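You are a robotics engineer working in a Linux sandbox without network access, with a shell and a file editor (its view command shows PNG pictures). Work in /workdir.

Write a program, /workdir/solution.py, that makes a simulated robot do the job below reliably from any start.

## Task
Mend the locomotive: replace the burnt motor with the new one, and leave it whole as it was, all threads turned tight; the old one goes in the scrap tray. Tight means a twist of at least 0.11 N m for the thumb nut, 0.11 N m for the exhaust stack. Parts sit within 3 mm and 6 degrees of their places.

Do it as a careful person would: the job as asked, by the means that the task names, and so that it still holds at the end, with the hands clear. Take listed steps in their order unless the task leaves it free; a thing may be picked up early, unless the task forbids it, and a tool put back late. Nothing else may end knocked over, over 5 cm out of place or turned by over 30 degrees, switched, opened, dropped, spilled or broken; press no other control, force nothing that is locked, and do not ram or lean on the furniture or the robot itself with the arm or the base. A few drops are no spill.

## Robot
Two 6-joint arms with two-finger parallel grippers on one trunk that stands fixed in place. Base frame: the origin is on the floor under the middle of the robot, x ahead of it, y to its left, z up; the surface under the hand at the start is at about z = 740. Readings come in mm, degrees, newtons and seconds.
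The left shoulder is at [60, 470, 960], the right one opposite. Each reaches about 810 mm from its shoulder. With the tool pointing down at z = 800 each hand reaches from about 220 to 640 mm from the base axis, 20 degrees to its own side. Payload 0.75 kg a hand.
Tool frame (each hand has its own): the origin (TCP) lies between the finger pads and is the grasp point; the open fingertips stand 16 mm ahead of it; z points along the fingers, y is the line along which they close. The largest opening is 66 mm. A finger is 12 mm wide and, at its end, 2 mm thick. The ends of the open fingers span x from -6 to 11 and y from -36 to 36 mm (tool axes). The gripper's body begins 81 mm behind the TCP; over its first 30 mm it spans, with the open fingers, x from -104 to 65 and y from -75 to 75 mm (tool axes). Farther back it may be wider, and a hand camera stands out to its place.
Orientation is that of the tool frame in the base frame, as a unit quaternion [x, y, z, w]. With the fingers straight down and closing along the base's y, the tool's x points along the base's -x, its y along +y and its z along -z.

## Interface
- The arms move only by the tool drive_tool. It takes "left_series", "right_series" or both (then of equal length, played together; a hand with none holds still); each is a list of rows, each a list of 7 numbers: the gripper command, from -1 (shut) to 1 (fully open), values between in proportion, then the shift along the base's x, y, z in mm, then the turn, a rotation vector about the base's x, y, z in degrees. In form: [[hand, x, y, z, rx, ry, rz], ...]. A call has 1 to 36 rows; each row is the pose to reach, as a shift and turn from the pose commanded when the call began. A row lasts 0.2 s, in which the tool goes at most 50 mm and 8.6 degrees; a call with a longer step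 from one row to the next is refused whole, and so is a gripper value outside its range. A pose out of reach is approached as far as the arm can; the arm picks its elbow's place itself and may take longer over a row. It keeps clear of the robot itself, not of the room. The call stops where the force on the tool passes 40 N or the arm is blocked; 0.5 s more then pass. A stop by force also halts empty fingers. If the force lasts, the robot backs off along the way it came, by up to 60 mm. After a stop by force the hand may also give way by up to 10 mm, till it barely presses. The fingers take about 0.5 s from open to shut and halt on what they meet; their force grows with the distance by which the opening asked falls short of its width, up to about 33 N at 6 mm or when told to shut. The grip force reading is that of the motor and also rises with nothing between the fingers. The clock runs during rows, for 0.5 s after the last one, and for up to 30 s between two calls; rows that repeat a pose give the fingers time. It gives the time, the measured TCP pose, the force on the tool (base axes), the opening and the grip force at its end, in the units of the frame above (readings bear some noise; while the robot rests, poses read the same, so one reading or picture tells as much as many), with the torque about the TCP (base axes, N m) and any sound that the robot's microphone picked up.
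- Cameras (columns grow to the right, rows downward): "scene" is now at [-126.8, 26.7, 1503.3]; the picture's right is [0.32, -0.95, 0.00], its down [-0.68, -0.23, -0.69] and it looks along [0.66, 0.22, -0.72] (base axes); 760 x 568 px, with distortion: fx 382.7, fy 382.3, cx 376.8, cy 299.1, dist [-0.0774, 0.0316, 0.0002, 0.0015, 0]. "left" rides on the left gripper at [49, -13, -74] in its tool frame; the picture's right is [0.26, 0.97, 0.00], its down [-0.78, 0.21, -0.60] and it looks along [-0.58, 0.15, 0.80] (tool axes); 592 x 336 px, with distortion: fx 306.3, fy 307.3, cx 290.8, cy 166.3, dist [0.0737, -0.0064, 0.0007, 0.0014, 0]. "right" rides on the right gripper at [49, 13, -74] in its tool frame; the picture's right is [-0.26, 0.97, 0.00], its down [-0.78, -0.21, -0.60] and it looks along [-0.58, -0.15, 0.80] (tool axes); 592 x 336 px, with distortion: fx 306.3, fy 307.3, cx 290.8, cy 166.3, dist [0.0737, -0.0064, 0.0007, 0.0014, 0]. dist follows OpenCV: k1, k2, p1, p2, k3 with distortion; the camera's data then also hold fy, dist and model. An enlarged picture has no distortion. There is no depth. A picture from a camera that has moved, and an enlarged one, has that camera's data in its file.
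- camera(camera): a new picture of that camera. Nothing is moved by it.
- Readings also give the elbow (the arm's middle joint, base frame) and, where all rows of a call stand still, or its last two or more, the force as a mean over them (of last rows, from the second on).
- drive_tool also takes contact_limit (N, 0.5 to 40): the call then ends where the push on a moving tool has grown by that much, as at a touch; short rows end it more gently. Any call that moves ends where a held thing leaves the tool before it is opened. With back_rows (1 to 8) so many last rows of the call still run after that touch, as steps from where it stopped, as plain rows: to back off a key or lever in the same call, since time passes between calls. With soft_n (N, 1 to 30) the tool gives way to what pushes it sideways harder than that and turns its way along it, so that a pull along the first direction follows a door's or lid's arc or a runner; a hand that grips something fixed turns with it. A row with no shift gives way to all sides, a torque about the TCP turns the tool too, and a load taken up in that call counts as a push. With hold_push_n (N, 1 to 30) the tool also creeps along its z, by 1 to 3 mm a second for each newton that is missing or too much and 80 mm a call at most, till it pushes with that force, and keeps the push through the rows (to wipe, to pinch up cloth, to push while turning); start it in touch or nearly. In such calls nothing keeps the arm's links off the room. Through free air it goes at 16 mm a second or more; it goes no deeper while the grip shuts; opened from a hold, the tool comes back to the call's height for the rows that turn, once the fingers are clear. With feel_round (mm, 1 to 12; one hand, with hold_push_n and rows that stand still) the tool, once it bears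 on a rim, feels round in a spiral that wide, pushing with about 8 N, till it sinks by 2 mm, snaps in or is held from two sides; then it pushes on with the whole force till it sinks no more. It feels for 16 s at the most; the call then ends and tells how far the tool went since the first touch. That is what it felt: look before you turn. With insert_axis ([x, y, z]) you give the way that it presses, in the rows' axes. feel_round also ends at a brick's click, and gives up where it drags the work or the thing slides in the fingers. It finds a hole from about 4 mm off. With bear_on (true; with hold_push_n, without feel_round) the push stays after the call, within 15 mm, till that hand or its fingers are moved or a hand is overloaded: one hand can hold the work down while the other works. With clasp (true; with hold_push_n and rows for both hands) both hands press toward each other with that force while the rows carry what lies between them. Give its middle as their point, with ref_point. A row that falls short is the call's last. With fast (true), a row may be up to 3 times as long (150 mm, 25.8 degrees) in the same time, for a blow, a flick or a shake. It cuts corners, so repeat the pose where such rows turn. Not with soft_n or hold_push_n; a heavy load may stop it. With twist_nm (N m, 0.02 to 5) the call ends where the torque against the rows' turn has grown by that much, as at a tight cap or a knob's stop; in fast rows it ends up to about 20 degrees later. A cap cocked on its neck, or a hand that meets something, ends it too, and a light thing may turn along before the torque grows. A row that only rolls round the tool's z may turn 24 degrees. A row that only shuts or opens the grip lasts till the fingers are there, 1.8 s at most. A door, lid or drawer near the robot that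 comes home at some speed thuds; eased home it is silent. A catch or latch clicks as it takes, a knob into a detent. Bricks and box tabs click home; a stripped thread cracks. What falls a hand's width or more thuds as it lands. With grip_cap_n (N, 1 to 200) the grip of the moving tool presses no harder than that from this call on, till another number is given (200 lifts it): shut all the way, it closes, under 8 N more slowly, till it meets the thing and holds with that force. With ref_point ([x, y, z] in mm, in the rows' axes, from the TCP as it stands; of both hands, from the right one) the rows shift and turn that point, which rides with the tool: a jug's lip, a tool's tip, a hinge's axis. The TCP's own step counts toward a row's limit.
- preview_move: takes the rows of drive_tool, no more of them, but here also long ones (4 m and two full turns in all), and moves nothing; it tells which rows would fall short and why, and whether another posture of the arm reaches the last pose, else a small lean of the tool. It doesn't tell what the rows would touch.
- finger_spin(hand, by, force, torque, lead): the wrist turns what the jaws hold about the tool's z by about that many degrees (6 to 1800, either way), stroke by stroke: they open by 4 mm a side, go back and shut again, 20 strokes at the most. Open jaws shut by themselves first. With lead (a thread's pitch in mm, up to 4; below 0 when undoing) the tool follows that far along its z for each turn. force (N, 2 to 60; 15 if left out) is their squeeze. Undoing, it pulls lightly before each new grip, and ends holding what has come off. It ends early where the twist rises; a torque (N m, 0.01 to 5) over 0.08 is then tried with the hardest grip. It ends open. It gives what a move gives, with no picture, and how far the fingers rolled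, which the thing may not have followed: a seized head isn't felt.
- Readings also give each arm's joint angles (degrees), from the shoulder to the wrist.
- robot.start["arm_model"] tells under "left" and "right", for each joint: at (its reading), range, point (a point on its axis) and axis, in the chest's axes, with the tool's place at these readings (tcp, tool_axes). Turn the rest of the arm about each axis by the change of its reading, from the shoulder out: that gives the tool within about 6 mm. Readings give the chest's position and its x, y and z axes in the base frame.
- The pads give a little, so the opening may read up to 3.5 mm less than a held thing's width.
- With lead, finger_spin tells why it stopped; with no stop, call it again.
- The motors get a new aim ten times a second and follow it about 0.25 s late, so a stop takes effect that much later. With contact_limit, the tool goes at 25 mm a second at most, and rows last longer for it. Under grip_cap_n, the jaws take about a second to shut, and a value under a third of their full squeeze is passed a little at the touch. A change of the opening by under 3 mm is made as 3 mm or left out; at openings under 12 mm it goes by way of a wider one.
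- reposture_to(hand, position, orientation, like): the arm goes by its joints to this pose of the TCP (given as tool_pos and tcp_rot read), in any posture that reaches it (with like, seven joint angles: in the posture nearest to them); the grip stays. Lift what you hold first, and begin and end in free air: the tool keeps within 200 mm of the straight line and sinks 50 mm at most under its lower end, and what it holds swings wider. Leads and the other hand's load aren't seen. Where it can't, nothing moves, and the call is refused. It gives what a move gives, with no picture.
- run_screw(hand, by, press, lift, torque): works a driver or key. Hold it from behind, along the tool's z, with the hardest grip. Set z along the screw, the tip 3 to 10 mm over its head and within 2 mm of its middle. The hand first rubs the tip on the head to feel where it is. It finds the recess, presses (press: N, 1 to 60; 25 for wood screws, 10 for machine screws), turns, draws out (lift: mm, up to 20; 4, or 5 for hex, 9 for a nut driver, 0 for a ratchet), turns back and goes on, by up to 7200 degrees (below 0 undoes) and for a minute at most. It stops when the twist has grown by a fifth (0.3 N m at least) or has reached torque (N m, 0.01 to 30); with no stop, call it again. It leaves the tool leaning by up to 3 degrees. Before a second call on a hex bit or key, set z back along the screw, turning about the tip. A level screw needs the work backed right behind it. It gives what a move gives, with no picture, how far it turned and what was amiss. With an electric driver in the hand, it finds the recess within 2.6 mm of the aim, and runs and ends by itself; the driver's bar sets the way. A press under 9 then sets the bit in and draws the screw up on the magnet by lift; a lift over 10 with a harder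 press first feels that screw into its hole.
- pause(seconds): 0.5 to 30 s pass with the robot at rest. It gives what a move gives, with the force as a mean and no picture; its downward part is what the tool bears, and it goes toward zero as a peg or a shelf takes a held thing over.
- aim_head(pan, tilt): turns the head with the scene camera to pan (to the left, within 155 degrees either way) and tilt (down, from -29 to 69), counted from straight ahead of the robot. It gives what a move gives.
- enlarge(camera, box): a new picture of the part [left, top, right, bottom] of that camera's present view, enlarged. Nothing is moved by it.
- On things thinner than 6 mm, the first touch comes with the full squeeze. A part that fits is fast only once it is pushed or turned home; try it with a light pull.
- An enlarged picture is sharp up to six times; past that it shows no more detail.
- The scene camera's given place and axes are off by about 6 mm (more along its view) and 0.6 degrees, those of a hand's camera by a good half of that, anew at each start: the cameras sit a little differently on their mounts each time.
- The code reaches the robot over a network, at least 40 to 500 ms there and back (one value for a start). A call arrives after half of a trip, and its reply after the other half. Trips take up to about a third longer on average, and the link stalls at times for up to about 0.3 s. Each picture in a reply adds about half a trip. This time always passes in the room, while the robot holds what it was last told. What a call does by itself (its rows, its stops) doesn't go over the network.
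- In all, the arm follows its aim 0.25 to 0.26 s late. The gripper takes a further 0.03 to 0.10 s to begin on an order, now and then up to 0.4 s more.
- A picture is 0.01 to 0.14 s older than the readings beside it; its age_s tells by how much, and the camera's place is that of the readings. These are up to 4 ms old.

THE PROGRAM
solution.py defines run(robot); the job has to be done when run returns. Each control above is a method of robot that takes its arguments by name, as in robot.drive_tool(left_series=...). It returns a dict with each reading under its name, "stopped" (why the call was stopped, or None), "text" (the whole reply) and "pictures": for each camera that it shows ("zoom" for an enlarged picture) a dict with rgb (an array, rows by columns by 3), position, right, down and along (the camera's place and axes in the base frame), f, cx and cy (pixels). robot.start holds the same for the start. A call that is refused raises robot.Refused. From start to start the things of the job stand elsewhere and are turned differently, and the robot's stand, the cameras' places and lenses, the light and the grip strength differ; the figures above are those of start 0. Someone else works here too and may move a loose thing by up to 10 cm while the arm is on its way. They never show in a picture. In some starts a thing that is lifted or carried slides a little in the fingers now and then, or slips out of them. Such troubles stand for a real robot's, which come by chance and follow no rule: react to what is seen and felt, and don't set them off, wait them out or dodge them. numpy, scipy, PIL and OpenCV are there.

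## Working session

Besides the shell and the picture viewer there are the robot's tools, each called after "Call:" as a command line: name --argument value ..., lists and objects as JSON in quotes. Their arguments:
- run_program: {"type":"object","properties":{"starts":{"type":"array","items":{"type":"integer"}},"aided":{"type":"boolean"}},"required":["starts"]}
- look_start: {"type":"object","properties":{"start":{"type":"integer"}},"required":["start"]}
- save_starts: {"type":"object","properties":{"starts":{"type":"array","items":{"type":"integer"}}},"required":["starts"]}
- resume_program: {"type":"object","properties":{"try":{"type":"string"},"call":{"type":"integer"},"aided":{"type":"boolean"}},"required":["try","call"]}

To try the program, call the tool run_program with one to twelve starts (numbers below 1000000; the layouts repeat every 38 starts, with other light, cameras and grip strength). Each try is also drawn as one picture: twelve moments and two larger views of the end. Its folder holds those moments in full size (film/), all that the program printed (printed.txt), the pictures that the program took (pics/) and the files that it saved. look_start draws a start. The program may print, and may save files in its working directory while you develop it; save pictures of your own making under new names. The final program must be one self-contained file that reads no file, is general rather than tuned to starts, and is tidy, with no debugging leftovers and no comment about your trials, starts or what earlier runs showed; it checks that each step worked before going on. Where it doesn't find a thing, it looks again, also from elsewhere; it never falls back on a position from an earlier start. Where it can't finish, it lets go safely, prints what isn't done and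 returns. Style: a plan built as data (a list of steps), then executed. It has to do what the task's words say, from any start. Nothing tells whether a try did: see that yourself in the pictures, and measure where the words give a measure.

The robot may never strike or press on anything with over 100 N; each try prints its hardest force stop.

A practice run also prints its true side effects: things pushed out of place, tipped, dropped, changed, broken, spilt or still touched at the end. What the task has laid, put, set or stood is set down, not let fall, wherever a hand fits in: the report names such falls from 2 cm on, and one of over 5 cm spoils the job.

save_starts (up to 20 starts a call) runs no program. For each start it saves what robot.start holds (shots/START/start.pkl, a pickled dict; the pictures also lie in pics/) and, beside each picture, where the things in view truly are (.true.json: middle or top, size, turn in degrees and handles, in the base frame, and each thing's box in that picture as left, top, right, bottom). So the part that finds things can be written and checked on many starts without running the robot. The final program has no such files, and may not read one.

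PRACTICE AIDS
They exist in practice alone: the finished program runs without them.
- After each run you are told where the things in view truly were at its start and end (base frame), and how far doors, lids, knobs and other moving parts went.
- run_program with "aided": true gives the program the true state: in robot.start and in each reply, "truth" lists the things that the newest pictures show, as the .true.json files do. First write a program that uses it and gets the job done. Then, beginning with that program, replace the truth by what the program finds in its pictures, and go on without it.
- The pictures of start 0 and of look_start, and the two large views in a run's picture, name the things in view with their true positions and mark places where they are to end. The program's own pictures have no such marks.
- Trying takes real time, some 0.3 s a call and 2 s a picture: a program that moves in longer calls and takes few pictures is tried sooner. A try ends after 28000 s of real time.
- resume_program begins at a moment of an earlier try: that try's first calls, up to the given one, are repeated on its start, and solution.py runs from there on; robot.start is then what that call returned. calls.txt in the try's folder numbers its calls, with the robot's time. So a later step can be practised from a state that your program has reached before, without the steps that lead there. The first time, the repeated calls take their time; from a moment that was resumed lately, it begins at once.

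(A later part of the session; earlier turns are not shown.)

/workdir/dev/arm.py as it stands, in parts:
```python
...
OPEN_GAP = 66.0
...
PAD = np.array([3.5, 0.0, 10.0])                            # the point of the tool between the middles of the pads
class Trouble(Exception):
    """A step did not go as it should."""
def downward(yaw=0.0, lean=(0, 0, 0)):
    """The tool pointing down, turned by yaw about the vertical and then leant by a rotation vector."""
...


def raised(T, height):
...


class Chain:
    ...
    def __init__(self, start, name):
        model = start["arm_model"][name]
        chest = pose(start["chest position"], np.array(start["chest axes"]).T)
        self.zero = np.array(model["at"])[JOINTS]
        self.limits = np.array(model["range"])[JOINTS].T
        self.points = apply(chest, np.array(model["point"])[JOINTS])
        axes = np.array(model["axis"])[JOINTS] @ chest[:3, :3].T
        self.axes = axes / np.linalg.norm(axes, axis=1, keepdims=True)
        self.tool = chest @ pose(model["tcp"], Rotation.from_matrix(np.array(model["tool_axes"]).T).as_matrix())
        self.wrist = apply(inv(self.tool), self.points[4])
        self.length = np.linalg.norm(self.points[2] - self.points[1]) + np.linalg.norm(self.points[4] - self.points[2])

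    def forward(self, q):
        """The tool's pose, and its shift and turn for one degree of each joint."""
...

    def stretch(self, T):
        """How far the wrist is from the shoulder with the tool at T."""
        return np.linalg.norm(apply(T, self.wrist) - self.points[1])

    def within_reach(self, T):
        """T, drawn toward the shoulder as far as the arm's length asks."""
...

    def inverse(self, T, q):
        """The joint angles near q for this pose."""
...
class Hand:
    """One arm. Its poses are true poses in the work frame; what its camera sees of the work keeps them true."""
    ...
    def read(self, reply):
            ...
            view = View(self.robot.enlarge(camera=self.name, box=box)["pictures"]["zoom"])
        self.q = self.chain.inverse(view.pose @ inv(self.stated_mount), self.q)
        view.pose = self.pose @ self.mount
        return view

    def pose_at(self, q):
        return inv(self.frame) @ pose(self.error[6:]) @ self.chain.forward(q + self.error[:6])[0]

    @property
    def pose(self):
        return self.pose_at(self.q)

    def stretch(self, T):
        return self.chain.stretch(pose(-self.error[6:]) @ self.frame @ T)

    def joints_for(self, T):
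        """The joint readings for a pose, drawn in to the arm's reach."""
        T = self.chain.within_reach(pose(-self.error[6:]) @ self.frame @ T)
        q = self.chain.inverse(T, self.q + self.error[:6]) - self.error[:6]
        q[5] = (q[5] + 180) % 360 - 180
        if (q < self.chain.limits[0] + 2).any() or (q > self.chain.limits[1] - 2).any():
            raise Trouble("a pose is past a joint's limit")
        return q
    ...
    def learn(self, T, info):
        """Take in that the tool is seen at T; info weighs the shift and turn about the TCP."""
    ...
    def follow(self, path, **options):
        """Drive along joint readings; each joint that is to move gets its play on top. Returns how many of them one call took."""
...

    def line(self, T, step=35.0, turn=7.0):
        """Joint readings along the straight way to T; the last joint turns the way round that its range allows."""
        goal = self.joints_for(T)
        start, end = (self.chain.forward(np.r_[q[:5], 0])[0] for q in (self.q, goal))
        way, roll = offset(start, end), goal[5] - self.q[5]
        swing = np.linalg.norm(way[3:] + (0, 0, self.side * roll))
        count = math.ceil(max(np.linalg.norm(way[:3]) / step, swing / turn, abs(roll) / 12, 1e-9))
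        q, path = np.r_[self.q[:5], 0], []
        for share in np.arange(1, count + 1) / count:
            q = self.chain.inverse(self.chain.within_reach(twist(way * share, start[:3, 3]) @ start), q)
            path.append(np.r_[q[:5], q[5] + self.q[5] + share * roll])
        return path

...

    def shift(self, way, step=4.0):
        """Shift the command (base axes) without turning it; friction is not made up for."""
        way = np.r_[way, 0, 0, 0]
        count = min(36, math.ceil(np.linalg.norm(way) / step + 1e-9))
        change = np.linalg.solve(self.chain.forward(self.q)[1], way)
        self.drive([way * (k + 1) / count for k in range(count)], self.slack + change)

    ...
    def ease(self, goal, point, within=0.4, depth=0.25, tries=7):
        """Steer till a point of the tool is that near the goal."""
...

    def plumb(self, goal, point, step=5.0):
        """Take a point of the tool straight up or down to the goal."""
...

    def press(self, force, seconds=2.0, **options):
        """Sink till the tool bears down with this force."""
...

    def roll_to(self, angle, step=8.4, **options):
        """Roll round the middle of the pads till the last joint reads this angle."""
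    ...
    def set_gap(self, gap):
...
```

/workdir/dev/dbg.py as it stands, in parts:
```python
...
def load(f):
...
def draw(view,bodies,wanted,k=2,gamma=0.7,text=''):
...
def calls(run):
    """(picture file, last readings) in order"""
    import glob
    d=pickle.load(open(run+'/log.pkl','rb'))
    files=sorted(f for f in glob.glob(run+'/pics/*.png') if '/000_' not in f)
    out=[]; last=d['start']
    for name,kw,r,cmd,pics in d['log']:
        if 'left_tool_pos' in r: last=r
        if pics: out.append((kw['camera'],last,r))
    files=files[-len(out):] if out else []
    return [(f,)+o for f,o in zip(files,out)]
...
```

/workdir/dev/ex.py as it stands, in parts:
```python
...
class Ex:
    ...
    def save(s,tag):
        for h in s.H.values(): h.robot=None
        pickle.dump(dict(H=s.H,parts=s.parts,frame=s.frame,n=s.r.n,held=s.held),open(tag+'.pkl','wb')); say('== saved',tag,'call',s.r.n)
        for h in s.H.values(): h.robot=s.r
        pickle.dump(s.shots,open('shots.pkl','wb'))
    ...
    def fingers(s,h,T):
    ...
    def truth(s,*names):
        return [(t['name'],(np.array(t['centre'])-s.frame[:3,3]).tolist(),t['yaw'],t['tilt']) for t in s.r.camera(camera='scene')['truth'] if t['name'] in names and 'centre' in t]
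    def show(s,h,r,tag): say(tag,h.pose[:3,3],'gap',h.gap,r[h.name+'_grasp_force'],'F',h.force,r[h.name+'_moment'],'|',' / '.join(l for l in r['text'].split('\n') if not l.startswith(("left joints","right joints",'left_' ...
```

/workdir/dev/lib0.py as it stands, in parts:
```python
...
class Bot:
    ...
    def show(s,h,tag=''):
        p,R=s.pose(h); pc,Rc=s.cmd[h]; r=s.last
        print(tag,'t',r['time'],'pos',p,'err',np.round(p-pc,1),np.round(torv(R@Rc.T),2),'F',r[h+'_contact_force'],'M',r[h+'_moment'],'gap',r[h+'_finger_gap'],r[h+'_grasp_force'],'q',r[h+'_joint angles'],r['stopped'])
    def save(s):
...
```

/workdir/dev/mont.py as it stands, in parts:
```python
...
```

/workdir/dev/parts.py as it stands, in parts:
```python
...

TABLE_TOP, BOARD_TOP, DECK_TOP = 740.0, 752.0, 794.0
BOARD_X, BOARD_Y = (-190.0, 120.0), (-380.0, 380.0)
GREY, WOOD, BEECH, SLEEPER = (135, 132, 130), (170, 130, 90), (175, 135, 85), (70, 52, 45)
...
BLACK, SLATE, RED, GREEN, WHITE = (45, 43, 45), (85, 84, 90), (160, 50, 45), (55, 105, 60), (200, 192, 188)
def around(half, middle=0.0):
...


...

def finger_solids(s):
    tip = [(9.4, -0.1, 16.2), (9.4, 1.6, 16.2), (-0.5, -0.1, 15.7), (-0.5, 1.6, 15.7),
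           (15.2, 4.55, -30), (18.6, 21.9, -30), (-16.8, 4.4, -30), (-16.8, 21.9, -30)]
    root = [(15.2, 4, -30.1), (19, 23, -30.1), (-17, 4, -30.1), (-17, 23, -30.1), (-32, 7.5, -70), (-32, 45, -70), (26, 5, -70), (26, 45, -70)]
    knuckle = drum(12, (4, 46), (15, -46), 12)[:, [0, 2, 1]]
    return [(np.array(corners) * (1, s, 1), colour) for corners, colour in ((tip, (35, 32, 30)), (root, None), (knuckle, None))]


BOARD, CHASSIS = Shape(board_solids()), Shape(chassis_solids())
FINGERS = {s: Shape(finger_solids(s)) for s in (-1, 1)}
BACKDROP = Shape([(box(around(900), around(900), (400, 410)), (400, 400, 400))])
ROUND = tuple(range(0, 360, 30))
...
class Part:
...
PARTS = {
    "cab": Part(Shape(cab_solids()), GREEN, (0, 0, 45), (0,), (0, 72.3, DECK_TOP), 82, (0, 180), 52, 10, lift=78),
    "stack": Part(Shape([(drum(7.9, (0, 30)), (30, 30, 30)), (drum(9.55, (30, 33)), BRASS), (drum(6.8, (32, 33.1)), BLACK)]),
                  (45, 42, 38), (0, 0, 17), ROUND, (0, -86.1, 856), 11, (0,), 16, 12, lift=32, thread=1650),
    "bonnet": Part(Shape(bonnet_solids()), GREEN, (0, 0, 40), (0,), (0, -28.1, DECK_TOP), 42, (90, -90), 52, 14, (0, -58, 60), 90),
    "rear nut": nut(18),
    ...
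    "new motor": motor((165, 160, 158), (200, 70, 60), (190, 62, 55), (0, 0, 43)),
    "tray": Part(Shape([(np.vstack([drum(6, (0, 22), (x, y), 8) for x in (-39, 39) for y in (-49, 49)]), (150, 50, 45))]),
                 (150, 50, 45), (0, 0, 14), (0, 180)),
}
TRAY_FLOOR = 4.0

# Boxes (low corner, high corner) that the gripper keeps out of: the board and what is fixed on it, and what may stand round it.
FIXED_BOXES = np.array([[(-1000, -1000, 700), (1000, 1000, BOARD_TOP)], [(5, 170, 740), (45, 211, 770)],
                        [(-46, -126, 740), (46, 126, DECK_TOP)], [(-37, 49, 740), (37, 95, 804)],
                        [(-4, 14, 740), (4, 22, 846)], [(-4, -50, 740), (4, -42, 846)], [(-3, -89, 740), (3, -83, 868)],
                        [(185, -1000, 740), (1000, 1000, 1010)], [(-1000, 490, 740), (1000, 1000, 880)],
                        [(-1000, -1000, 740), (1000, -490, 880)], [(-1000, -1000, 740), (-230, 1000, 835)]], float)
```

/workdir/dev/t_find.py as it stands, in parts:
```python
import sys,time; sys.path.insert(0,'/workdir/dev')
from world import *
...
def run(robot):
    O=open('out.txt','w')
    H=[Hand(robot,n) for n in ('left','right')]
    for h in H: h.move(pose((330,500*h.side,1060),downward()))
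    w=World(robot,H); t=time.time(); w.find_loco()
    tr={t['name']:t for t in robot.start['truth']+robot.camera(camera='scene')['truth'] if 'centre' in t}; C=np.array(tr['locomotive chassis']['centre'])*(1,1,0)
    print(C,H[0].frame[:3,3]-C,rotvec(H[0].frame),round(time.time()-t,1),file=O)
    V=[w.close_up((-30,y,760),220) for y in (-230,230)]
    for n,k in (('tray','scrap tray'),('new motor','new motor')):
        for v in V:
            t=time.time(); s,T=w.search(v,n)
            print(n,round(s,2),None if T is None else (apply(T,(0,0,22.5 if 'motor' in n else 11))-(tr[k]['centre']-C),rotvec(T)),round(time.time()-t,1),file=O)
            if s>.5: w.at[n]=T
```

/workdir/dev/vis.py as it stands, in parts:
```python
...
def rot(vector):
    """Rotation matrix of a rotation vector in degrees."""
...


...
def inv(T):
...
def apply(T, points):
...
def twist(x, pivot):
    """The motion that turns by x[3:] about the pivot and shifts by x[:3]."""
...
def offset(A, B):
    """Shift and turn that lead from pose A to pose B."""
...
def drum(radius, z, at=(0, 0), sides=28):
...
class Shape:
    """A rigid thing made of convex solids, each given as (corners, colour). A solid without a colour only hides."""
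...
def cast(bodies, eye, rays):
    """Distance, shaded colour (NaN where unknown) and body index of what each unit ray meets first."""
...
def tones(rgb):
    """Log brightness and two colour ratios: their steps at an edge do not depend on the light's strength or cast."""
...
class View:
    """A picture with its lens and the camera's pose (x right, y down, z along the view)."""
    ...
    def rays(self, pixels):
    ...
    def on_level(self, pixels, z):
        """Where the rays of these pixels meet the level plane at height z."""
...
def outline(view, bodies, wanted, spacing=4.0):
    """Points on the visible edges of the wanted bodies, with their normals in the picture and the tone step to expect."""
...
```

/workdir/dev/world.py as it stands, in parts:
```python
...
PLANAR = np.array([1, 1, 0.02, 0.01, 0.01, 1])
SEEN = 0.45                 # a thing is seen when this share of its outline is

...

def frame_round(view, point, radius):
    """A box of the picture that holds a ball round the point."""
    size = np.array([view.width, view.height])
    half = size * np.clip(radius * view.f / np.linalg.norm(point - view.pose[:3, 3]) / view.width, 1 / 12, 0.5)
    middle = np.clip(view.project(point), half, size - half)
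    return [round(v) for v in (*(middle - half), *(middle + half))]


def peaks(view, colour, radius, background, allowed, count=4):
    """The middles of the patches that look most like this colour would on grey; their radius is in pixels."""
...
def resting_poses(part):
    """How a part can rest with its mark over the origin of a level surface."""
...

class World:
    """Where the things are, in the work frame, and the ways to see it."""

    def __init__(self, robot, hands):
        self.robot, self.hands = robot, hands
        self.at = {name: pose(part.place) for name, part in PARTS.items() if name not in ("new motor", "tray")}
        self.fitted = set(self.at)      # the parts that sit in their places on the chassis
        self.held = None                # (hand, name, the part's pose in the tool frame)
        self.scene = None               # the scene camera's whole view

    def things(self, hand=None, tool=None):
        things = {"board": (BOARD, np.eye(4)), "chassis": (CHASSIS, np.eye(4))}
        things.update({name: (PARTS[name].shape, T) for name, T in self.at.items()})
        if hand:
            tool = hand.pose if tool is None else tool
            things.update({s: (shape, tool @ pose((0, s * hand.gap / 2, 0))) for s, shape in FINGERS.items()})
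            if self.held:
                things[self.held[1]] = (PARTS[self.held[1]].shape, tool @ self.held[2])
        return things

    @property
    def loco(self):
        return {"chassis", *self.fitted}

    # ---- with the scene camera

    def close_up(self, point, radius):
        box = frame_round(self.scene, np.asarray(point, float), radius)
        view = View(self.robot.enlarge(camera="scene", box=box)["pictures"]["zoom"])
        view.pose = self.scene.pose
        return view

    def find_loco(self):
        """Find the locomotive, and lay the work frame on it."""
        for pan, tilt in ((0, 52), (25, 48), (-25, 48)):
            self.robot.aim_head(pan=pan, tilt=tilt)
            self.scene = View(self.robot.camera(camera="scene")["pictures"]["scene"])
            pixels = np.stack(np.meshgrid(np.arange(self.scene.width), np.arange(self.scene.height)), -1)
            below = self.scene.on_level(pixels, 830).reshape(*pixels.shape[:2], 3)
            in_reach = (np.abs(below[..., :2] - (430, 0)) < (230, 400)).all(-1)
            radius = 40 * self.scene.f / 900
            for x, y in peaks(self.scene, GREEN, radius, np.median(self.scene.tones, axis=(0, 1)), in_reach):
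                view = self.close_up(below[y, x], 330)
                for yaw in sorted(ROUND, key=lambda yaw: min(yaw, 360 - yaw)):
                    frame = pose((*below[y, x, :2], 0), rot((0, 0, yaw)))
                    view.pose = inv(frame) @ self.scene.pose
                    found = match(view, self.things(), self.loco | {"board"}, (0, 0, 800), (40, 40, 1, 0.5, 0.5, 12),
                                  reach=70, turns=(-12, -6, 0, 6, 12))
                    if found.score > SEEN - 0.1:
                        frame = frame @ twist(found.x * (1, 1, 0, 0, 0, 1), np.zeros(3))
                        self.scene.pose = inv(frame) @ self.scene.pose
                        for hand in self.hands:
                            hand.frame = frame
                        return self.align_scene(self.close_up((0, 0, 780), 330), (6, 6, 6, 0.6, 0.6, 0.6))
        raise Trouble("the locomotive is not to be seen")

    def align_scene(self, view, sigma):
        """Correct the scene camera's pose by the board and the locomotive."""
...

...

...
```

View /tmp/m.png

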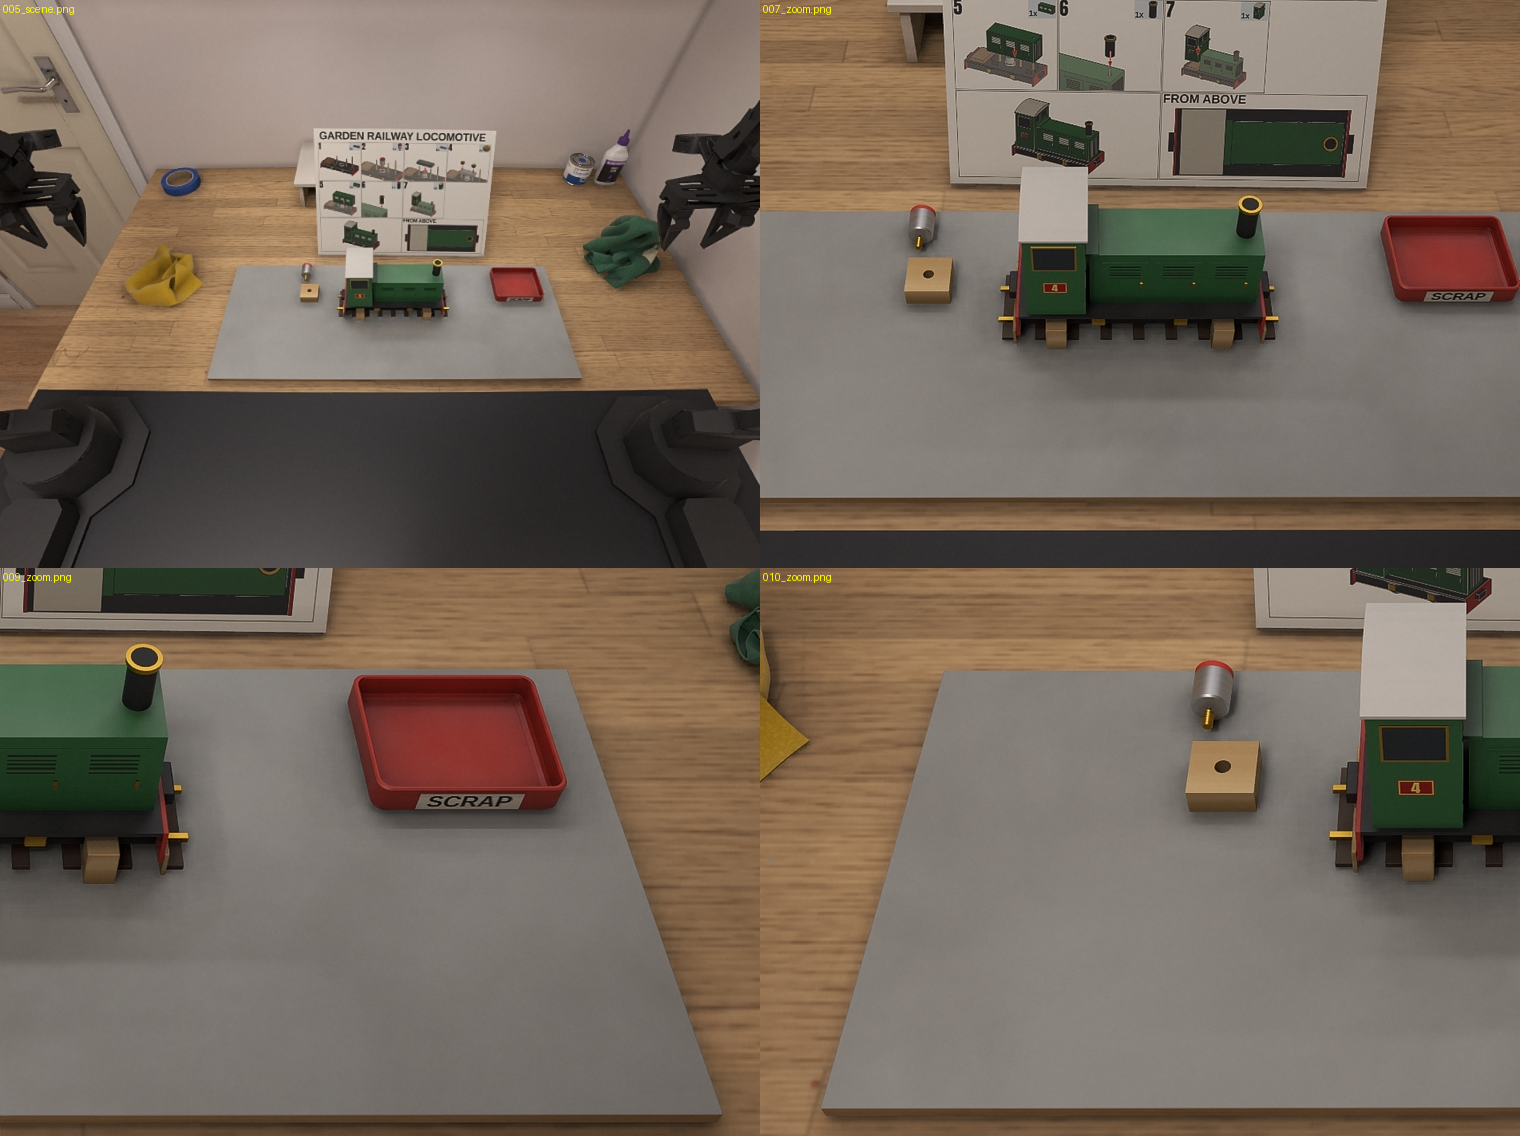

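```bash
cd /workdir; python3 - <<'E'
import re
s=open('dev/parts.py').read()
s=s.replace('''def finger_solids(s):''','''def tray_solids():
    wall = (140, 42, 38)
    solids = [(box(around(41), around(51), (0, TRAY_FLOOR)), (170, 56, 48))]
    for s in (-1, 1):
        solids += [(box(around(2, 43 * s), around(48), (0, 22)), wall), (box(around(38), around(2, 53 * s), (0, 22)), wall)]
        solids += [(np.vstack([drum(2, (0, 22), (x * s, y * t), 8) for x, y in ((43, 48), (38, 53))]), wall) for t in (-1, 1)]
    return solids


def finger_solids(s):''')
s=s.replace('''    "tray": Part(Shape([(np.vstack([drum(6, (0, 22), (x, y), 8) for x in (-39, 39) for y in (-49, 49)]), (150, 50, 45))]),
                 (150, 50, 45), (0, 0, 14), (0, 180)),
}
TRAY_FLOOR = 4.0
''','''    "tray": Part(Shape(tray_solids()), (150, 50, 45), (0, 0, 14), (0, 180)),
}
''')
s=s.replace("TABLE_TOP, BOARD_TOP, DECK_TOP = 740.0, 752.0, 794.0","TABLE_TOP, BOARD_TOP, DECK_TOP, TRAY_FLOOR = 740.0, 752.0, 794.0, 4.0")
open('dev/parts.py','w').write(s)

s=open('dev/arm.py').read()
old=s[s.index("    def line(self, T"):s.index("    def shift(self")]
new='''    def line(self, q, T, step=35.0, turn=7.0):
        """Joint readings along the straight way from q to T; the last joint turns the way round that its range allows."""
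        goal = self.joints_for(T)
        start, end = (self.chain.forward(np.r_[joints[:5], 0])[0] for joints in (q, goal))
        way, first, roll = offset(start, end), q[5], goal[5] - q[5]
        swing = np.linalg.norm(way[3:] + (0, 0, self.side * roll))
        count = math.ceil(max(np.linalg.norm(way[:3]) / step, swing / turn, abs(roll) / 12, 1e-9))
        q, path = np.r_[q[:5], 0], []
        for share in np.arange(1, count + 1) / count:
            q = self.chain.inverse(self.chain.within_reach(twist(way * share, start[:3, 3]) @ start), q)
            path.append(np.r_[q[:5], q[5] + first + share * roll])
        return path

    def move(self, T, step=35.0):
        """Go straight to T, by at most `step` in each row."""
        path = self.line(self.q, T, step)
        while path:
            path = path[self.follow(path):]

'''
s=s.replace(old,new)
s=s.replace('''    def stretch(self, T):
        return self.chain.stretch(pose(-self.error[6:]) @ self.frame @ T)
''','''    @property
    def shoulder(self):
        return apply(inv(self.frame), self.chain.points[1] + self.error[6:])

    def stretch(self, T):
        return np.linalg.norm(apply(T, self.chain.wrist) - self.shoulder)
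''')
open('dev/arm.py','w').write(s)

s=open('dev/world.py').read()
head=s[:s.index("class World:")]
body='''class World:
    """Where the things are, in the work frame, and the ways to see it."""

    def __init__(self, robot, hands):
        self.robot, self.hands = robot, hands
        self.at = {name: pose(part.place) for name, part in PARTS.items() if name not in ("new motor", "tray")}
        self.fitted = set(self.at)      # the parts that sit in their places on the chassis
        self.held = None                # (hand, name, the part's pose in the tool frame)
        self.scene = None               # the scene camera's whole view

    def things(self, hand=None, tool=None):
        things = {"board": (BOARD, np.eye(4)), "chassis": (CHASSIS, np.eye(4))}
        things.update({name: (PARTS[name].shape, T) for name, T in self.at.items()})
        if hand:
            tool = hand.pose if tool is None else tool
            things.update(fingers(tool, hand.gap))
            if self.held:
                things[self.held[1]] = (PARTS[self.held[1]].shape, tool @ self.held[2])
        return things

    @property
    def loco(self):
        return {"chassis", *self.fitted}

    # ---- with the scene camera

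    def close_up(self, point, radius):
        box = frame_round(self.scene, np.asarray(point, float), radius)
        view = View(self.robot.enlarge(camera="scene", box=box)["pictures"]["zoom"])
        view.pose = self.scene.pose
        return view

    def move_frame(self, motion):
        self.scene.pose = inv(motion) @ self.scene.pose
        for hand in self.hands:
            hand.frame = hand.frame @ motion

    def find_loco(self):
        """Find the locomotive, and lay the work frame on it."""
        for pan, tilt in ((0, 52), (25, 48), (-25, 48)):
            self.robot.aim_head(pan=pan, tilt=tilt)
            self.scene = View(self.robot.camera(camera="scene")["pictures"]["scene"])
            pixels = np.stack(np.meshgrid(np.arange(self.scene.width), np.arange(self.scene.height)), -1)
            below = self.scene.on_level(pixels, 830).reshape(*pixels.shape[:2], 3)
            in_reach = (np.abs(below[..., :2] - (430, 0)) < (230, 400)).all(-1)
            radius = 40 * self.scene.f / 900
            for x, y in peaks(self.scene, GREEN, radius, np.median(self.scene.tones, axis=(0, 1)), in_reach):
                view = self.close_up(below[y, x], 330)
                for yaw in sorted(ROUND, key=lambda yaw: min(yaw, 360 - yaw)):
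                    frame = pose((*below[y, x, :2], 0), rot((0, 0, yaw)))
                    view.pose = inv(frame) @ self.scene.pose
                    found = match(view, self.things(), self.loco | {"board"}, (0, 0, 800), (40, 40, 1, 0.5, 0.5, 12),
                                  reach=70, turns=(-12, -6, 0, 6, 12))
                    if found.score > GLIMPSED:
                        self.move_frame(frame @ twist(found.x * (1, 1, 0, 0, 0, 1), np.zeros(3)))
                        found = match(self.close_up((0, 0, 780), 330), self.things(), self.loco | {"board"}, (0, 0, 780),
                                      (6, 6, 6, 0.6, 0.6, 0.6), reach=20)
                        self.scene.pose = inv(found.motion) @ self.scene.pose
                        return
        raise Trouble("the locomotive is not to be seen")

    def follow_board(self, view):
        """Keep the work frame on the locomotive and its board, should they have been moved."""
        for spread, options in ((4, dict(reach=12)), (50, dict(reach=180, turns=range(-15, 16, 5), tries=6))):
            found = match(view, self.things(), self.loco | {"board"}, (0, 0, 780), (spread, spread, 0.05, 0.01, 0.01, spread / 4), **options)
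            if found.score > GLIMPSED:
                return self.move_frame(found.motion)
        raise Trouble("the board is not where it was")

    def survey(self):
        """See where the loose things lie now; those that are not found are no longer in `at`."""
        tiles = {y: self.close_up((-30, y, 760), 220) for y in (0, -230, 230)}
        self.follow_board(tiles[0])
        for view in tiles.values():
            view.pose = self.scene.pose
        for name in sorted(set(self.at) - self.fitted):
            view = tiles[min(tiles, key=lambda y: abs(y - self.at[name][1, 3]))]
            score, self.at[name] = self.confirm(view, name, self.at[name])
            if score < SEEN:
                del self.at[name]
        for name in sorted(set(PARTS) - set(self.at), reverse=True):
            self.search(tiles.values(), name)

    def confirm(self, view, name, T, spread=6.0):
        """How well a part is seen to rest near T, and its pose there."""
        part = PARTS[name]
        things = {**self.things(), name: (part.shape, T)}
        middle = apply(T, part.mark)
        turns = (0,) if part.likeness == ROUND and T[2, 2] > 0.9 else (-2 * spread, 0, 2 * spread)
        reach = 2 * spread * view.f / np.linalg.norm(middle - view.pose[:3, 3])
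        found = match(view, things, {name}, middle, spread * PLANAR, reach=reach, turns=turns)
        return (found.score if found.count > 15 else 0.0), found.motion @ T

    def search(self, views, name):
        """Look for a loose part all over the bare board in these pictures, and note it if it is found."""
        part, matches = PARTS[name], [(0.0, None)]
        for view in views:
            small = np.stack(np.meshgrid(np.arange(2, view.width, 4), np.arange(2, view.height, 4)), -1)
            _, colours, owner = cast(list(self.things().values()), view.pose[:3, 3], view.rays(small))
            bare = ((owner == 0) & (np.abs(colours - GREY).max(1) < 1)).reshape(small.shape[:2])
            if bare.sum() < 200:
                continue
            background = np.median(view.tones[2::4, 2::4][bare], axis=0)
            allowed = cv2.resize(bare.astype(np.uint8), (view.width, view.height), interpolation=cv2.INTER_NEAREST)
            radius = 0.4 * np.ptp(part.bounds, axis=0).min() * view.f * -view.pose[2, 2] / (view.pose[2, 3] - BOARD_TOP)
            for pixel in peaks(view, part.colour, radius, background, allowed):
                for T in resting_poses(part):
                    T = pose((*view.on_level(pixel, BOARD_TOP + apply(T, part.mark)[2])[0, :2], BOARD_TOP)) @ T
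                    matches.append(self.confirm(view, name, T, 8.0))
        score, T = max(matches, key=lambda m: m[0])
        if score > GLIMPSED:
            self.at[name] = T

    # ---- with a hand's camera

    def calibrate(self, hand):
        """Find how the camera sits on the hand, from the fingers in its picture."""
        view = hand.view()
        view.pose = hand.stated_mount
        things = {**fingers(np.eye(4), hand.gap), "backdrop": (BACKDROP, np.eye(4))}
        found = match(view, things, set(FINGERS), (0, 0, 0), (3, 3, 3, 0.3, 0.3, 0.3), reach=30)
        if found.score < 0.7:
            raise Trouble(f"the {hand.name} camera does not show its fingers")
        hand.mount = inv(found.motion) @ hand.stated_mount

    def sight_loco(self, hand, view):
        """The locomotive's motion against where the hand takes it to be."""
        sigma = 1.5 * np.maximum(hand.spread(), (1, 1, 1, 0.4, 0.4, 0.4))
        things, pivot = self.things(hand), hand.pose[:3, 3]
        found = match(view, things, self.loco, pivot, sigma, reach=15, tries=2)
        if found.score < SEEN or sigma[3:].max() > 1.8:
            wide = match(view, things, self.loco | {"board"}, pivot, np.maximum(sigma, (6, 6, 6, 2, 2, 2)),
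                         reach=45, turns=(-6, -4, -2, 0, 2, 4, 6), tries=5)
            found = max(found, wide, key=lambda f: f.score)
        if found.score < GLIMPSED:
            raise Trouble(f"the {hand.name} camera does not find the locomotive")
        return found

    def take_bearings(self, hand):
        """Correct the hand's pose by what its camera sees of the locomotive."""
        view = hand.view()
        found = self.sight_loco(hand, view)
        hand.learn(inv(found.motion) @ hand.pose, found.info)
        view.pose = hand.pose @ hand.mount
        return view

    def sight(self, hand, name, T, sigma, view=None):
        """The pose near T at which the hand's camera sees a part; a small one is looked at enlarged."""
        part = PARTS[name]
        view = view or hand.view()
        middle, size = apply(T, part.bounds.mean(0)), np.ptp(part.bounds, axis=0).max()
        if size < 50:
            view = hand.view(frame_round(view, middle, size + 6 * sigma[0]))
        reach = min(90, 3 * sigma[0] * view.f / np.linalg.norm(middle - view.pose[:3, 3]))
        things = {**self.things(hand), name: (part.shape, T)}
        found = match(view, things, {name}, apply(T, (0, 0, part.hold)), sigma, reach=reach, turns=(-sigma[5], 0, sigma[5]))
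        if found.score < GLIMPSED:
            raise Trouble(f"the {hand.name} camera does not find the {name}")
        return found.motion @ T

    def sight_held(self, view=None):
        """See how the held part sits in the fingers."""
        hand, name, grip = self.held
        seen = self.sight(hand, name, hand.pose @ grip, (2, 2, 2, 4, 4, 4), view)
        self.held = hand, name, inv(hand.pose) @ seen
'''
head=head.replace("SEEN = 0.45                 # a thing is seen when this share of its outline is","SEEN, GLIMPSED = 0.45, 0.35         # shares of a thing's outline that a picture has to show")
head=head.replace('''def frame_round(''','''def fingers(tool, gap):
    return {s: (shape, tool @ pose((0, s * gap / 2, 0))) for s, shape in FINGERS.items()}


def frame_round(''')
open('dev/world.py','w').write(head+body)
E
cat > dev/job.py <<'E'
from world import *
import copy


# ---------------------------------------------------------------- ways to move

REACH = 597.0               # from shoulder to wrist, with something to spare
PITCHES = [sign * pitch for pitch in (0, 6, 12, 18, 26, 34, 42, 50) for sign in (-1, 1)][1:]
STROKE = 147.0              # the last joint turns a thread from this angle to its opposite


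def lattice(x, y, z, spacing):
    axes = [np.linspace(low, high, math.ceil((high - low) / spacing) + 1) for low, high in (x, y, z)]
    return np.stack(np.meshgrid(*axes), -1).reshape(-1, 3)


FINGER_POINTS = np.vstack([lattice(x, y, (z, z), 7) for z, x, y in (
    (16, (-0.5, 9.4), (0, 2)), (5, (-5, 12), (1, 7)), (-7, (-9, 14), (2, 12)), (-18, (-13, 17), (3, 17)),
    (-30, (-17, 19), (4, 22)), (-43, (-22, 25), (4, 46)), (-56, (-27, 27), (5, 46)), (-70, (-32, 26), (5, 45)))])
BODY_POINTS = np.vstack([lattice((-104, 65), (-75, 75), (z, z), 14) for z in (-81, -111)] + [lattice((30, 74), (-38, 38), (-74, -56), 18)])


def gripper_points(gap):
    return np.vstack([(FINGER_POINTS + (0, gap / 2, 0)) * (1, s, 1) for s in (-1, 1)] + [BODY_POINTS])


def box_distance(points, bounds):
    return np.linalg.norm(np.maximum(np.maximum(bounds[0] - points, points - bounds[1]), 0), axis=-1)


def turned(T, part):
    """The poses in which a part looks as it does at T."""
    return [T @ pose(rotation=rot((0, 0, yaw))) for yaw in part.likeness]


def opening(part):
    return min(OPEN_GAP, part.width + (11 if part.thread else 16))


class Planner:
    """Chooses hands, grasps, resting places and ways."""

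    def __init__(self, world):
        self.world = world

    def clearance(self, points, without=None):
        """How far each point is from the nearest thing."""
        distances = [box_distance(points, bounds) for bounds in FIXED_BOXES]
        distances += [box_distance(apply(inv(T), points), PARTS[name].bounds) for name, T in self.world.at.items() if name != without]
        return np.min(distances, axis=0)

    def allows(self, hand, tool, name):
        """Whether the hand can open, close and lift the part at this pose."""
        part = PARTS[name]
        if abs(tool[2, 1]) > 0.25 or max(hand.stretch(tool), hand.stretch(raised(tool, part.lift))) > REACH:
            return False
        points = gripper_points(opening(part))
        if (self.clearance(apply(tool, points), name) < 0.01 + 0.08 * (16 - points[:, 2])).any():
            return False
        try:
            return abs(hand.joints_for(tool)[5]) < 165
        except Trouble:
            return False

    def poses_allowed(self, hand, name, grasp, places):
        """Those poses of a part, at the first place that has any, in which the hand can hold it; the easiest first."""
        for place in places:
            poses = [T for T in turned(place, PARTS[name]) if self.allows(hand, T @ grasp, name)]
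            if poses:
                return sorted(poses, key=lambda T: abs(hand.joints_for(T @ grasp)[5]))
        return []

    def transfer(self, name, source, places, pitches=PITCHES):
        """The hand and the most upright grasp (a tool pose in the part's frame) from the source to one of the places."""
        part = PARTS[name]
        for pitch in pitches:
            for hand in sorted(self.world.hands, key=lambda hand: np.linalg.norm(hand.shoulder - source[:3, 3])):
                for spin in part.spins:
                    grasp = pose((0, 0, part.hold), downward(spin) @ rot((0, pitch, 0))) @ pose(-PAD)
                    starts = self.poses_allowed(hand, name, grasp, [source])
                    ends = starts and self.poses_allowed(hand, name, grasp, places)
                    if ends:
                        return hand, grasp, starts[0], ends[0]
        raise Trouble(f"no hand can move the {name}")

    def spots(self, name):
        """Places on the board for a part: the roomy ones first, and of those the near ones."""
        bounds = PARTS[name].bounds
        spots = lattice(np.add(BOARD_X, (12, -12)) - bounds[:, 0], np.add(BOARD_Y, (12, -12)) - bounds[:, 1], (BOARD_TOP, BOARD_TOP), 15)
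        others = [(FIXED_BOXES[1], 40), (FIXED_BOXES[2], 60 + 0.6 * bounds[1, 2])]
        for other, T in self.world.at.items():
            if other != name and other not in self.world.fitted:
                corners = apply(T, PARTS[other].shape.corners)
                tallest = max(bounds[1, 2], corners[:, 2].max() - BOARD_TOP)
                others.append((np.array([corners.min(0), corners.max(0)]), (60 if other in ("tray", "new motor") else 30) + 0.6 * tallest))
        room = np.min([box_distance(spots[:, :2], (area - bounds[::-1])[:, :2]) / wanted for area, wanted in others], axis=0)
        cost = np.linalg.norm(spots - PARTS[name].place, axis=1) + 1000 * np.maximum(1 - room, 0) + 3 * np.maximum(spots[:, 0] + 60, 0)
        return [pose(spots[k]) for k in np.argsort(cost) if room[k] > 0.35]

    def screwing(self, name):
        """The hand for a threaded part, and its grasp in the middle of a stroke: upright, or leant as far as reach asks."""
        part = PARTS[name]
        hand = min(self.world.hands, key=lambda hand: np.linalg.norm(hand.shoulder - part.place))
        away = part.place - hand.shoulder
        for lean in np.arange(0, 15, 0.5):
            grasp = pose((0, 0, part.hold), downward(math.degrees(math.atan2(away[1], away[0]))) @ rot((0, -lean, 0))) @ pose(-PAD)
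            if hand.stretch(raised(pose(part.place) @ grasp, part.entry + 2)) < REACH + 4:
                return hand, grasp
        raise Trouble(f"no hand reaches the {name}")

    def way(self, hand, T):
        """The corners of the lowest way to T that goes up, across and down, clear of everything."""
        points = gripper_points(hand.gap)
        if self.world.held:
            _, name, grip = self.world.held
            points = np.vstack([points, apply(grip, lattice(*PARTS[name].bounds.T, 12))])
        start = hand.pose
        for level in np.arange(max(start[2, 3], T[2, 3]), 1150, 15):
            up, over = (raised(end, level - end[2, 3]) for end in (start, T))
            path = hand.line(hand.joints_for(up), over, 18)
            if all(self.clearance(apply(hand.pose_at(q), points)).min() > 12 for q in path):
                return [corner for corner, end in ((up, start), (over, T)) if corner[2, 3] > end[2, 3] + 2] + [T]
        raise Trouble("there is no clear way")

    def viewpoint(self, hand, T, view):
        """The pose at or beside T from which the camera sees enough of the locomotive past what the hand holds."""
        view, seen = copy.copy(view), []
        for shift in ((0, 0), (-60, 0), (0, 60), (0, -60), (60, 0), (-90, 0), (0, 90), (0, -90)):
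            tool = pose((*shift, 0)) @ T
            things = self.world.things(hand, tool)
            view.pose = tool @ hand.mount
            wanted = [k for k, name in enumerate(things) if name in self.world.loco]
            if not any(shift) or hand.stretch(tool) < REACH + 5:
                seen.append((len(outline(view, list(things.values()), wanted, 8)[0]), tool))
        return next(tool for count, tool in seen if count >= 0.5 * max(count for count, _ in seen))


# ---------------------------------------------------------------- the work

class Mender:
    """The steps of the job."""

    def __init__(self, robot):
        self.hands = [Hand(robot, name) for name in ("left", "right")]
        self.world = World(robot, self.hands)
        self.planner = Planner(self.world)

    def travel(self, hand, T):
        for corner in self.planner.way(hand, T):
            hand.move(corner)

    def rest_pose(self, hand):
        return inv(hand.frame) @ pose((330, 500 * hand.side, 1060), downward())

    def rest(self):
        for hand in self.hands:
            if np.linalg.norm(offset(hand.pose, self.rest_pose(hand))[:3]) > 40:
                self.travel(hand, self.rest_pose(hand))

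    def get_ready(self):
        for hand in self.hands:
            hand.move(self.rest_pose(hand))
        self.world.find_loco()
        self.world.survey()
        for hand in self.hands:
            self.travel(hand, pose((-150, 210 * hand.side, 900), downward()))
            self.world.calibrate(hand)
            for x, y, z, yaw in ((-130, 110, 960, -30), (-90, 40, 950, 0)):
                hand.move(pose((x, y * hand.side, z), downward(yaw * hand.side)))
                self.world.take_bearings(hand)
            self.rest()

    # ---- pieces of the steps

    def take(self, hand, name, T, grasp):
        """Close the fingers on a part that is at T."""
        part, world = PARTS[name], self.world
        over = apply(T, part.shape.corners)[:, 2].max() - apply(T, (0, 0, part.hold))[2] + 26
        hand.set_gap(opening(part))
        self.travel(hand, raised(T @ grasp, over))
        for _ in range(3):
            if name in world.fitted:
                world.take_bearings(hand)
            else:
                T = world.sight(hand, name, T, (4, 4, 2.5, 0.7, 0.7, 4))
            miss = offset(hand.pose, raised(T @ grasp, over))
            if np.linalg.norm(miss[:2]) < 4 and np.linalg.norm(miss[3:]) < 1.2:
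                break
            hand.move(raised(T @ grasp, over))
        goal = apply(T @ grasp, PAD)
        hand.ease(goal + (0, 0, over - 8), PAD, 1.0, 0.1)
        hand.plumb(goal, PAD, 7)
        self.close_on(hand, name, goal)
        world.at[name] = T

    def close_on(self, hand, name, goal):
        hand.ease(goal, PAD, 1.0, 0.5)
        hand.set_gap(0)
        if not -4 < hand.gap - PARTS[name].width < 1.5:
            raise Trouble(f"the fingers did not close on the {name}")

    def pick_up(self, hand, name, height):
        """Lift a gripped part straight up."""
        world = self.world
        world.held = hand, name, inv(hand.pose) @ world.at.pop(name)
        world.fitted.discard(name)
        start = hand.pose
        hand.plumb(apply(start, PAD) + (0, 0, min(height, 16)), PAD, 6)
        hand.move(raised(start, height), 12)
        world.sight_held()

    def release(self, T):
        """Let go of the held part, which rests at T, and rise clear of it."""
        hand, name, _ = self.world.held
        hand.set_gap(opening(PARTS[name]))
        self.world.held, self.world.at[name] = None, T
        self.rise(hand, name)

    def rise(self, hand, name):
        start = hand.pose
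        height = apply(self.world.at[name], PARTS[name].shape.corners)[:, 2].max() - apply(start, PAD)[2] + 26
        hand.move(raised(start, height), 10)

    def set_down(self, T):
        """Stand the held part at T."""
        hand, name, grip = self.world.held
        self.travel(hand, raised(T @ inv(grip), 25))
        self.world.sight_held()
        grip = self.world.held[2]
        hand.move(raised(T @ inv(grip), 7), 8)
        hand.press(3, 1.2)
        self.release(T)

    def regrip(self, hand, name, angle):
        """Take a new grip of a threaded part, with the last joint at this angle."""
        part = PARTS[name]
        hand.set_gap(opening(part))
        hand.roll_to(angle)
        self.close_on(hand, name, np.add(part.place, (0, 0, part.hold + 0.8)))

    def unscrew(self, name):
        """Undo a threaded part, and lift it off its stud."""
        part, world = PARTS[name], self.world
        hand, grasp = self.planner.screwing(name)
        self.take(hand, name, pose(part.place), grasp @ twist(np.r_[0, 0, 0, 0, 0, STROKE], PAD))
        count = math.ceil(part.thread / (2 * STROKE))
        for _ in range(count):
            hand.roll_to(hand.q[5] + hand.side * part.thread / count)
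            self.regrip(hand, name, -STROKE * hand.side)
        for _ in range(6):
            hand.roll_to(STROKE * hand.side)
            if self.comes_off(hand, name):
                return hand, grasp
            self.regrip(hand, name, -STROKE * hand.side)
        raise Trouble(f"the {name} does not come off")

    def comes_off(self, hand, name):
        """Lift a little: whether the gripped part leaves the chassis behind. If not, it is set back."""
        part, world = PARTS[name], self.world
        start, T = apply(hand.pose, PAD), raised(pose(part.place), 4.5)
        del world.at[name]
        world.fitted.discard(name)
        world.held = hand, name, inv(hand.pose) @ T
        hand.plumb(start + (0, 0, 7), PAD, 3.5)
        view = hand.view()
        world.sight_held(view)
        foot = inv(world.sight_loco(hand, view).motion) @ hand.pose @ world.held[2]
        if foot[2, 3] > part.place[2] + 7.5:
            world.at[name], world.held = hand.pose @ world.held[2], None
            return True
        hand.plumb(start, PAD, 3.5)
        world.at[name], world.held = pose(part.place), None
        world.fitted.add(name)
        return False

    # ---- the steps

    def set_aside(self, name):
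        part = PARTS[name]
        if name not in self.world.fitted:
            return
        if part.thread:
            hand, _ = self.unscrew(name)
            self.pick_up(hand, name, part.lift)
            grasp = pose((0, 0, part.hold), downward()) @ pose(-PAD)
            ends = self.planner.poses_allowed(hand, name, grasp, self.planner.spots(name))
            end = self.upright_like(ends[0] @ grasp)
        else:
            hand, grasp, start, end = self.planner.transfer(name, self.world.at[name], self.planner.spots(name))
            self.take(hand, name, start, grasp)
            self.pick_up(hand, name, part.lift)
        self.set_down(end)

    def upright_like(self, tool):
        """The upright pose of the held round part that is nearest to where it is with the tool at this pose."""
        T = tool @ self.world.held[2]
        return pose((*T[:2, 3], BOARD_TOP), rot((0, 0, math.degrees(math.atan2(T[1, 0], T[0, 0])))))

    def scrap(self, name):
        places = [self.world.at["tray"] @ pose((x, y, TRAY_FLOOR)) for x, y in ((0, 0),)]
        hand, grasp, start, end = self.planner.transfer(name, self.world.at[name], places)
        self.take(hand, name, start, grasp)
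        self.pick_up(hand, name, PARTS[name].lift)
        self.set_down(end)


PLAN = [
    (Mender.set_aside, "cab"),
    (Mender.set_aside, "stack"),
    (Mender.set_aside, "bonnet"),
    (Mender.set_aside, "rear nut"),
    (Mender.set_aside, "front nut"),
    (Mender.set_aside, "ballast"),
    (Mender.scrap, "burnt motor"),
]
E
cat > dev/harness.py <<'E'
"""dev harness: logging, overlays, checkpoints"""
import sys, time, pickle, os, traceback, inspect
sys.path.insert(0,'/workdir/dev')
import numpy as np, cv2
np.set_printoptions(precision=1,suppress=True,linewidth=200)
import world as W, job as J, arm as A
from job import *
from dbg import draw
OUT=open('out.txt','w'); T0=time.time(); DRV=[]
def say(*a): print(*a,file=OUT,flush=True)
NAMES={'locomotive cab':'cab','engine bonnet':'bonnet','exhaust stack':'stack','locomotive chassis':'chassis','scrap tray':'tray','locomotive project board':'board'}
class Counter:
    def __init__(s,robot): s.r=robot; s.n=0; s.start=robot.start; s.Refused=robot.Refused; s.last=robot.start; s.truth={}; s.C=None; s.note(robot.start)
    def note(s,r):
        s.fresh=[]
        for t in r.get('truth') or []:
            if 'centre' in t:
                k=NAMES.get(t['name'],t['name']); s.truth[k]=t; s.fresh.append(k)
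                if k=='chassis' and s.C is None: s.C=np.array(t['centre'])*(1,1,0)
    def __getattr__(s,name):
        def f(**kw):
            r=getattr(s.r,name)(**kw); s.n+=1; s.note(r)
            if 'left_tool_pos' in r: s.last=r
            if r.get('stopped'): say('   STOP',s.n,name,r['stopped'][:260])
            snd=[l for l in r.get('text','').split('\n') if 'sound' in l.lower() or 'heard' in l.lower()]
            if snd: say('   SOUND',s.n,snd)
            return r
        return f
    def tell(s,*keys):
        return '; '.join('%s %s y%d t%d'%(k,np.array(t['centre'])-s.C,t['yaw'],t['tilt']) for k,t in s.truth.items() if any(x in k for x in keys) and s.C is not None)
R=None; SAVE=True; CNT=[0]
_match=W.match
def match(view,things,names,pivot,sigma,**o):
    F=_match(view,things,names,pivot,sigma,**o)
    st=[f.function for f in inspect.stack(0)[1:4]]
    if 'search' in st: return F
    tag='loco' if 'chassis' in names else str(sorted(names)[0])
    if st[0]!='confirm' or F.score<.55 or np.abs(F.x[:2]).max()>4:
        say('   %d %s/%s %s x'%(R.n,st[1],st[0],tag),F.x,'s%.2f n%d'%(F.score,F.count))
    if SAVE and (st[0]!='confirm' or F.score<.5):
        B=[(sh,F.motion@T if k in names else T) for k,(sh,T) in things.items()]
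        im=draw(view,B,[i for i,k in enumerate(things) if k in names],k=1,text='%d %s %.2f'%(R.n,tag,F.score)); CNT[0]+=1
        os.makedirs('ov',exist_ok=True); cv2.imwrite('ov/%04d_%d_%s.jpg'%(R.n,CNT[0]%10,tag.replace(' ','')),im[...,::-1])
    return F
W.match=match
def wrap(cls,name,post):
    f=getattr(cls,name)
    def g(s,*a,**k):
        n0=R.n; r=f(s,*a,**k); post(s,r,n0,*a,**k); return r
    g.__name__=name; setattr(cls,name,g)
def tilt(T): return np.degrees(np.arcsin(T[:2,2]))
wrap(Hand,'ease',lambda h,r,n0,goal,point,*a,**k: R.n>n0 and say('   %d ease x%d miss'%(R.n,R.n-n0),apply(h.pose,point)-goal))
wrap(Hand,'plumb',lambda h,r,n0,goal,point,*a,**k: say('   %d plumb x%d miss'%(R.n,R.n-n0),apply(h.pose,point)-goal))
wrap(Hand,'set_gap',lambda h,r,n0,gap: gap==0 and say('   %d shut gap %.1f pad'%(R.n,h.gap),apply(h.pose,PAD),'tilt',tilt(h.pose)))
wrap(Hand,'roll_to',lambda h,r,n0,*a,**k: h.grip<-.9 and say('   %d rolled to %.0f gap %.1f pad'%(R.n,h.q[5],h.gap),apply(h.pose,PAD),'M',R.last[h.name+'_moment'][2]))
def _pressed(h,r,n0,*a,**k):
    held=M.world.held
    say('   %d press'%R.n,a,k,'foot',(h.pose@held[2])[:3,3] if held else apply(h.pose,PAD),'F',r[h.name+'_contact_force'],'|',' / '.join(l for l in r['text'].split('\n') if not l.startswith(("left joints","right joints",'left_','right_','chest','head','truth','time')))[:300])
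wrap(Hand,'press',_pressed)
wrap(Planner,'transfer',lambda p,r,n0,name,*a,**k: say('   plan',name,r[0].name,'pitch %.0f'%np.degrees(np.arccos(-r[1][2,2])),'J6',[round(r[0].joints_for(T@r[1])[5]) for T in r[2:]],'stretch',[round(r[0].stretch(T@r[1])) for T in r[2:]],'to',r[3][:3,3],'lean',tilt(r[2]@r[1]),tilt(r[3]@r[1])))
wrap(Planner,'screwing',lambda p,r,n0,name: say('   screwing',name,r[0].name,'lean %.1f'%np.degrees(np.arccos(min(1,-r[1][2,2]))),'stretch %.0f'%r[0].stretch(pose(PARTS[name].place)@r[1])))
_drive=Hand.drive
def drive(h,rows,slack,**o):
    q0,s0=h.q.copy(),h.slack.copy()
    try: return _drive(h,rows,slack,**o)
    finally: DRV.append(dict(n=R.n,hand=h.name,q0=q0,s0=s0,q1=h.q.copy(),rows=np.array(rows),slack=np.array(slack),opt=o,by=inspect.stack(0)[2].function,held=M.world.held[1] if M.world.held else None,grip=h.grip))
Hand.drive=drive
def save(tag):
    w=M.world
    d=dict(n=R.n,C=R.C,hands=[{k:v for k,v in h.__dict__.items() if k!='robot'} for h in M.hands],world={k:v for k,v in w.__dict__.items() if k not in('robot','hands','held')},held=w.held and (w.held[0].name,)+w.held[1:],
           extra={k:v for k,v in M.__dict__.items() if k not in ('hands','world','planner')})
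    pickle.dump(d,open(tag+'.pkl','wb')); say('== saved',tag,'call',R.n,'t',R.last['time'],'real %.0f'%(time.time()-T0)); pickle.dump(DRV,open('drv.pkl','wb'))
def begin(robot,state=None):
    global R,M
    R=Counter(robot)
    if state:
        d=pickle.load(open(state,'rb'))
        if 'arm_model' not in R.start: R.start={**pickle.load(open('/workdir/shots/11/start.pkl','rb')),**R.start}
    M=Mender(R)
    if state:
        R.n=d['n']; R.C=d['C']
        for h,s in zip(M.hands,d['hands']): h.__dict__.update(s)
        M.world.__dict__.update(d['world']); M.__dict__.update(d['extra'])
        if d['held']: M.world.held=([h for h in M.hands if h.name==d['held'][0]][0],)+tuple(d['held'][1:])
    return R,M
def steps(first,last):
    for k in range(first,last):
        action,name=J.PLAN[k]; say('STEP',k,action.__name__,name)
        getattr(M,action.__name__)(name); M.rest(); M.world.survey()
        say('   at',M.world.at[name][:3,3] if name in M.world.at else None,'| true',R.tell(name.split()[-1],'chassis')); save('s%d'%k)
def guarded(f):
    def run(robot):
        try: f(robot)
        except Exception: say(traceback.format_exc(limit=-5)); save('fail')
    return run
E
cat > solution.py <<'E'
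import sys; sys.path.insert(0,'/workdir/dev')
from harness import *
@guarded
def run(robot):
    R,M=begin(robot); M.get_ready(); save('ready'); steps(0,3)
E
cd dev; python3 -c "
import job,time
print(len(job.gripper_points(30)))"
```

```text
912
```

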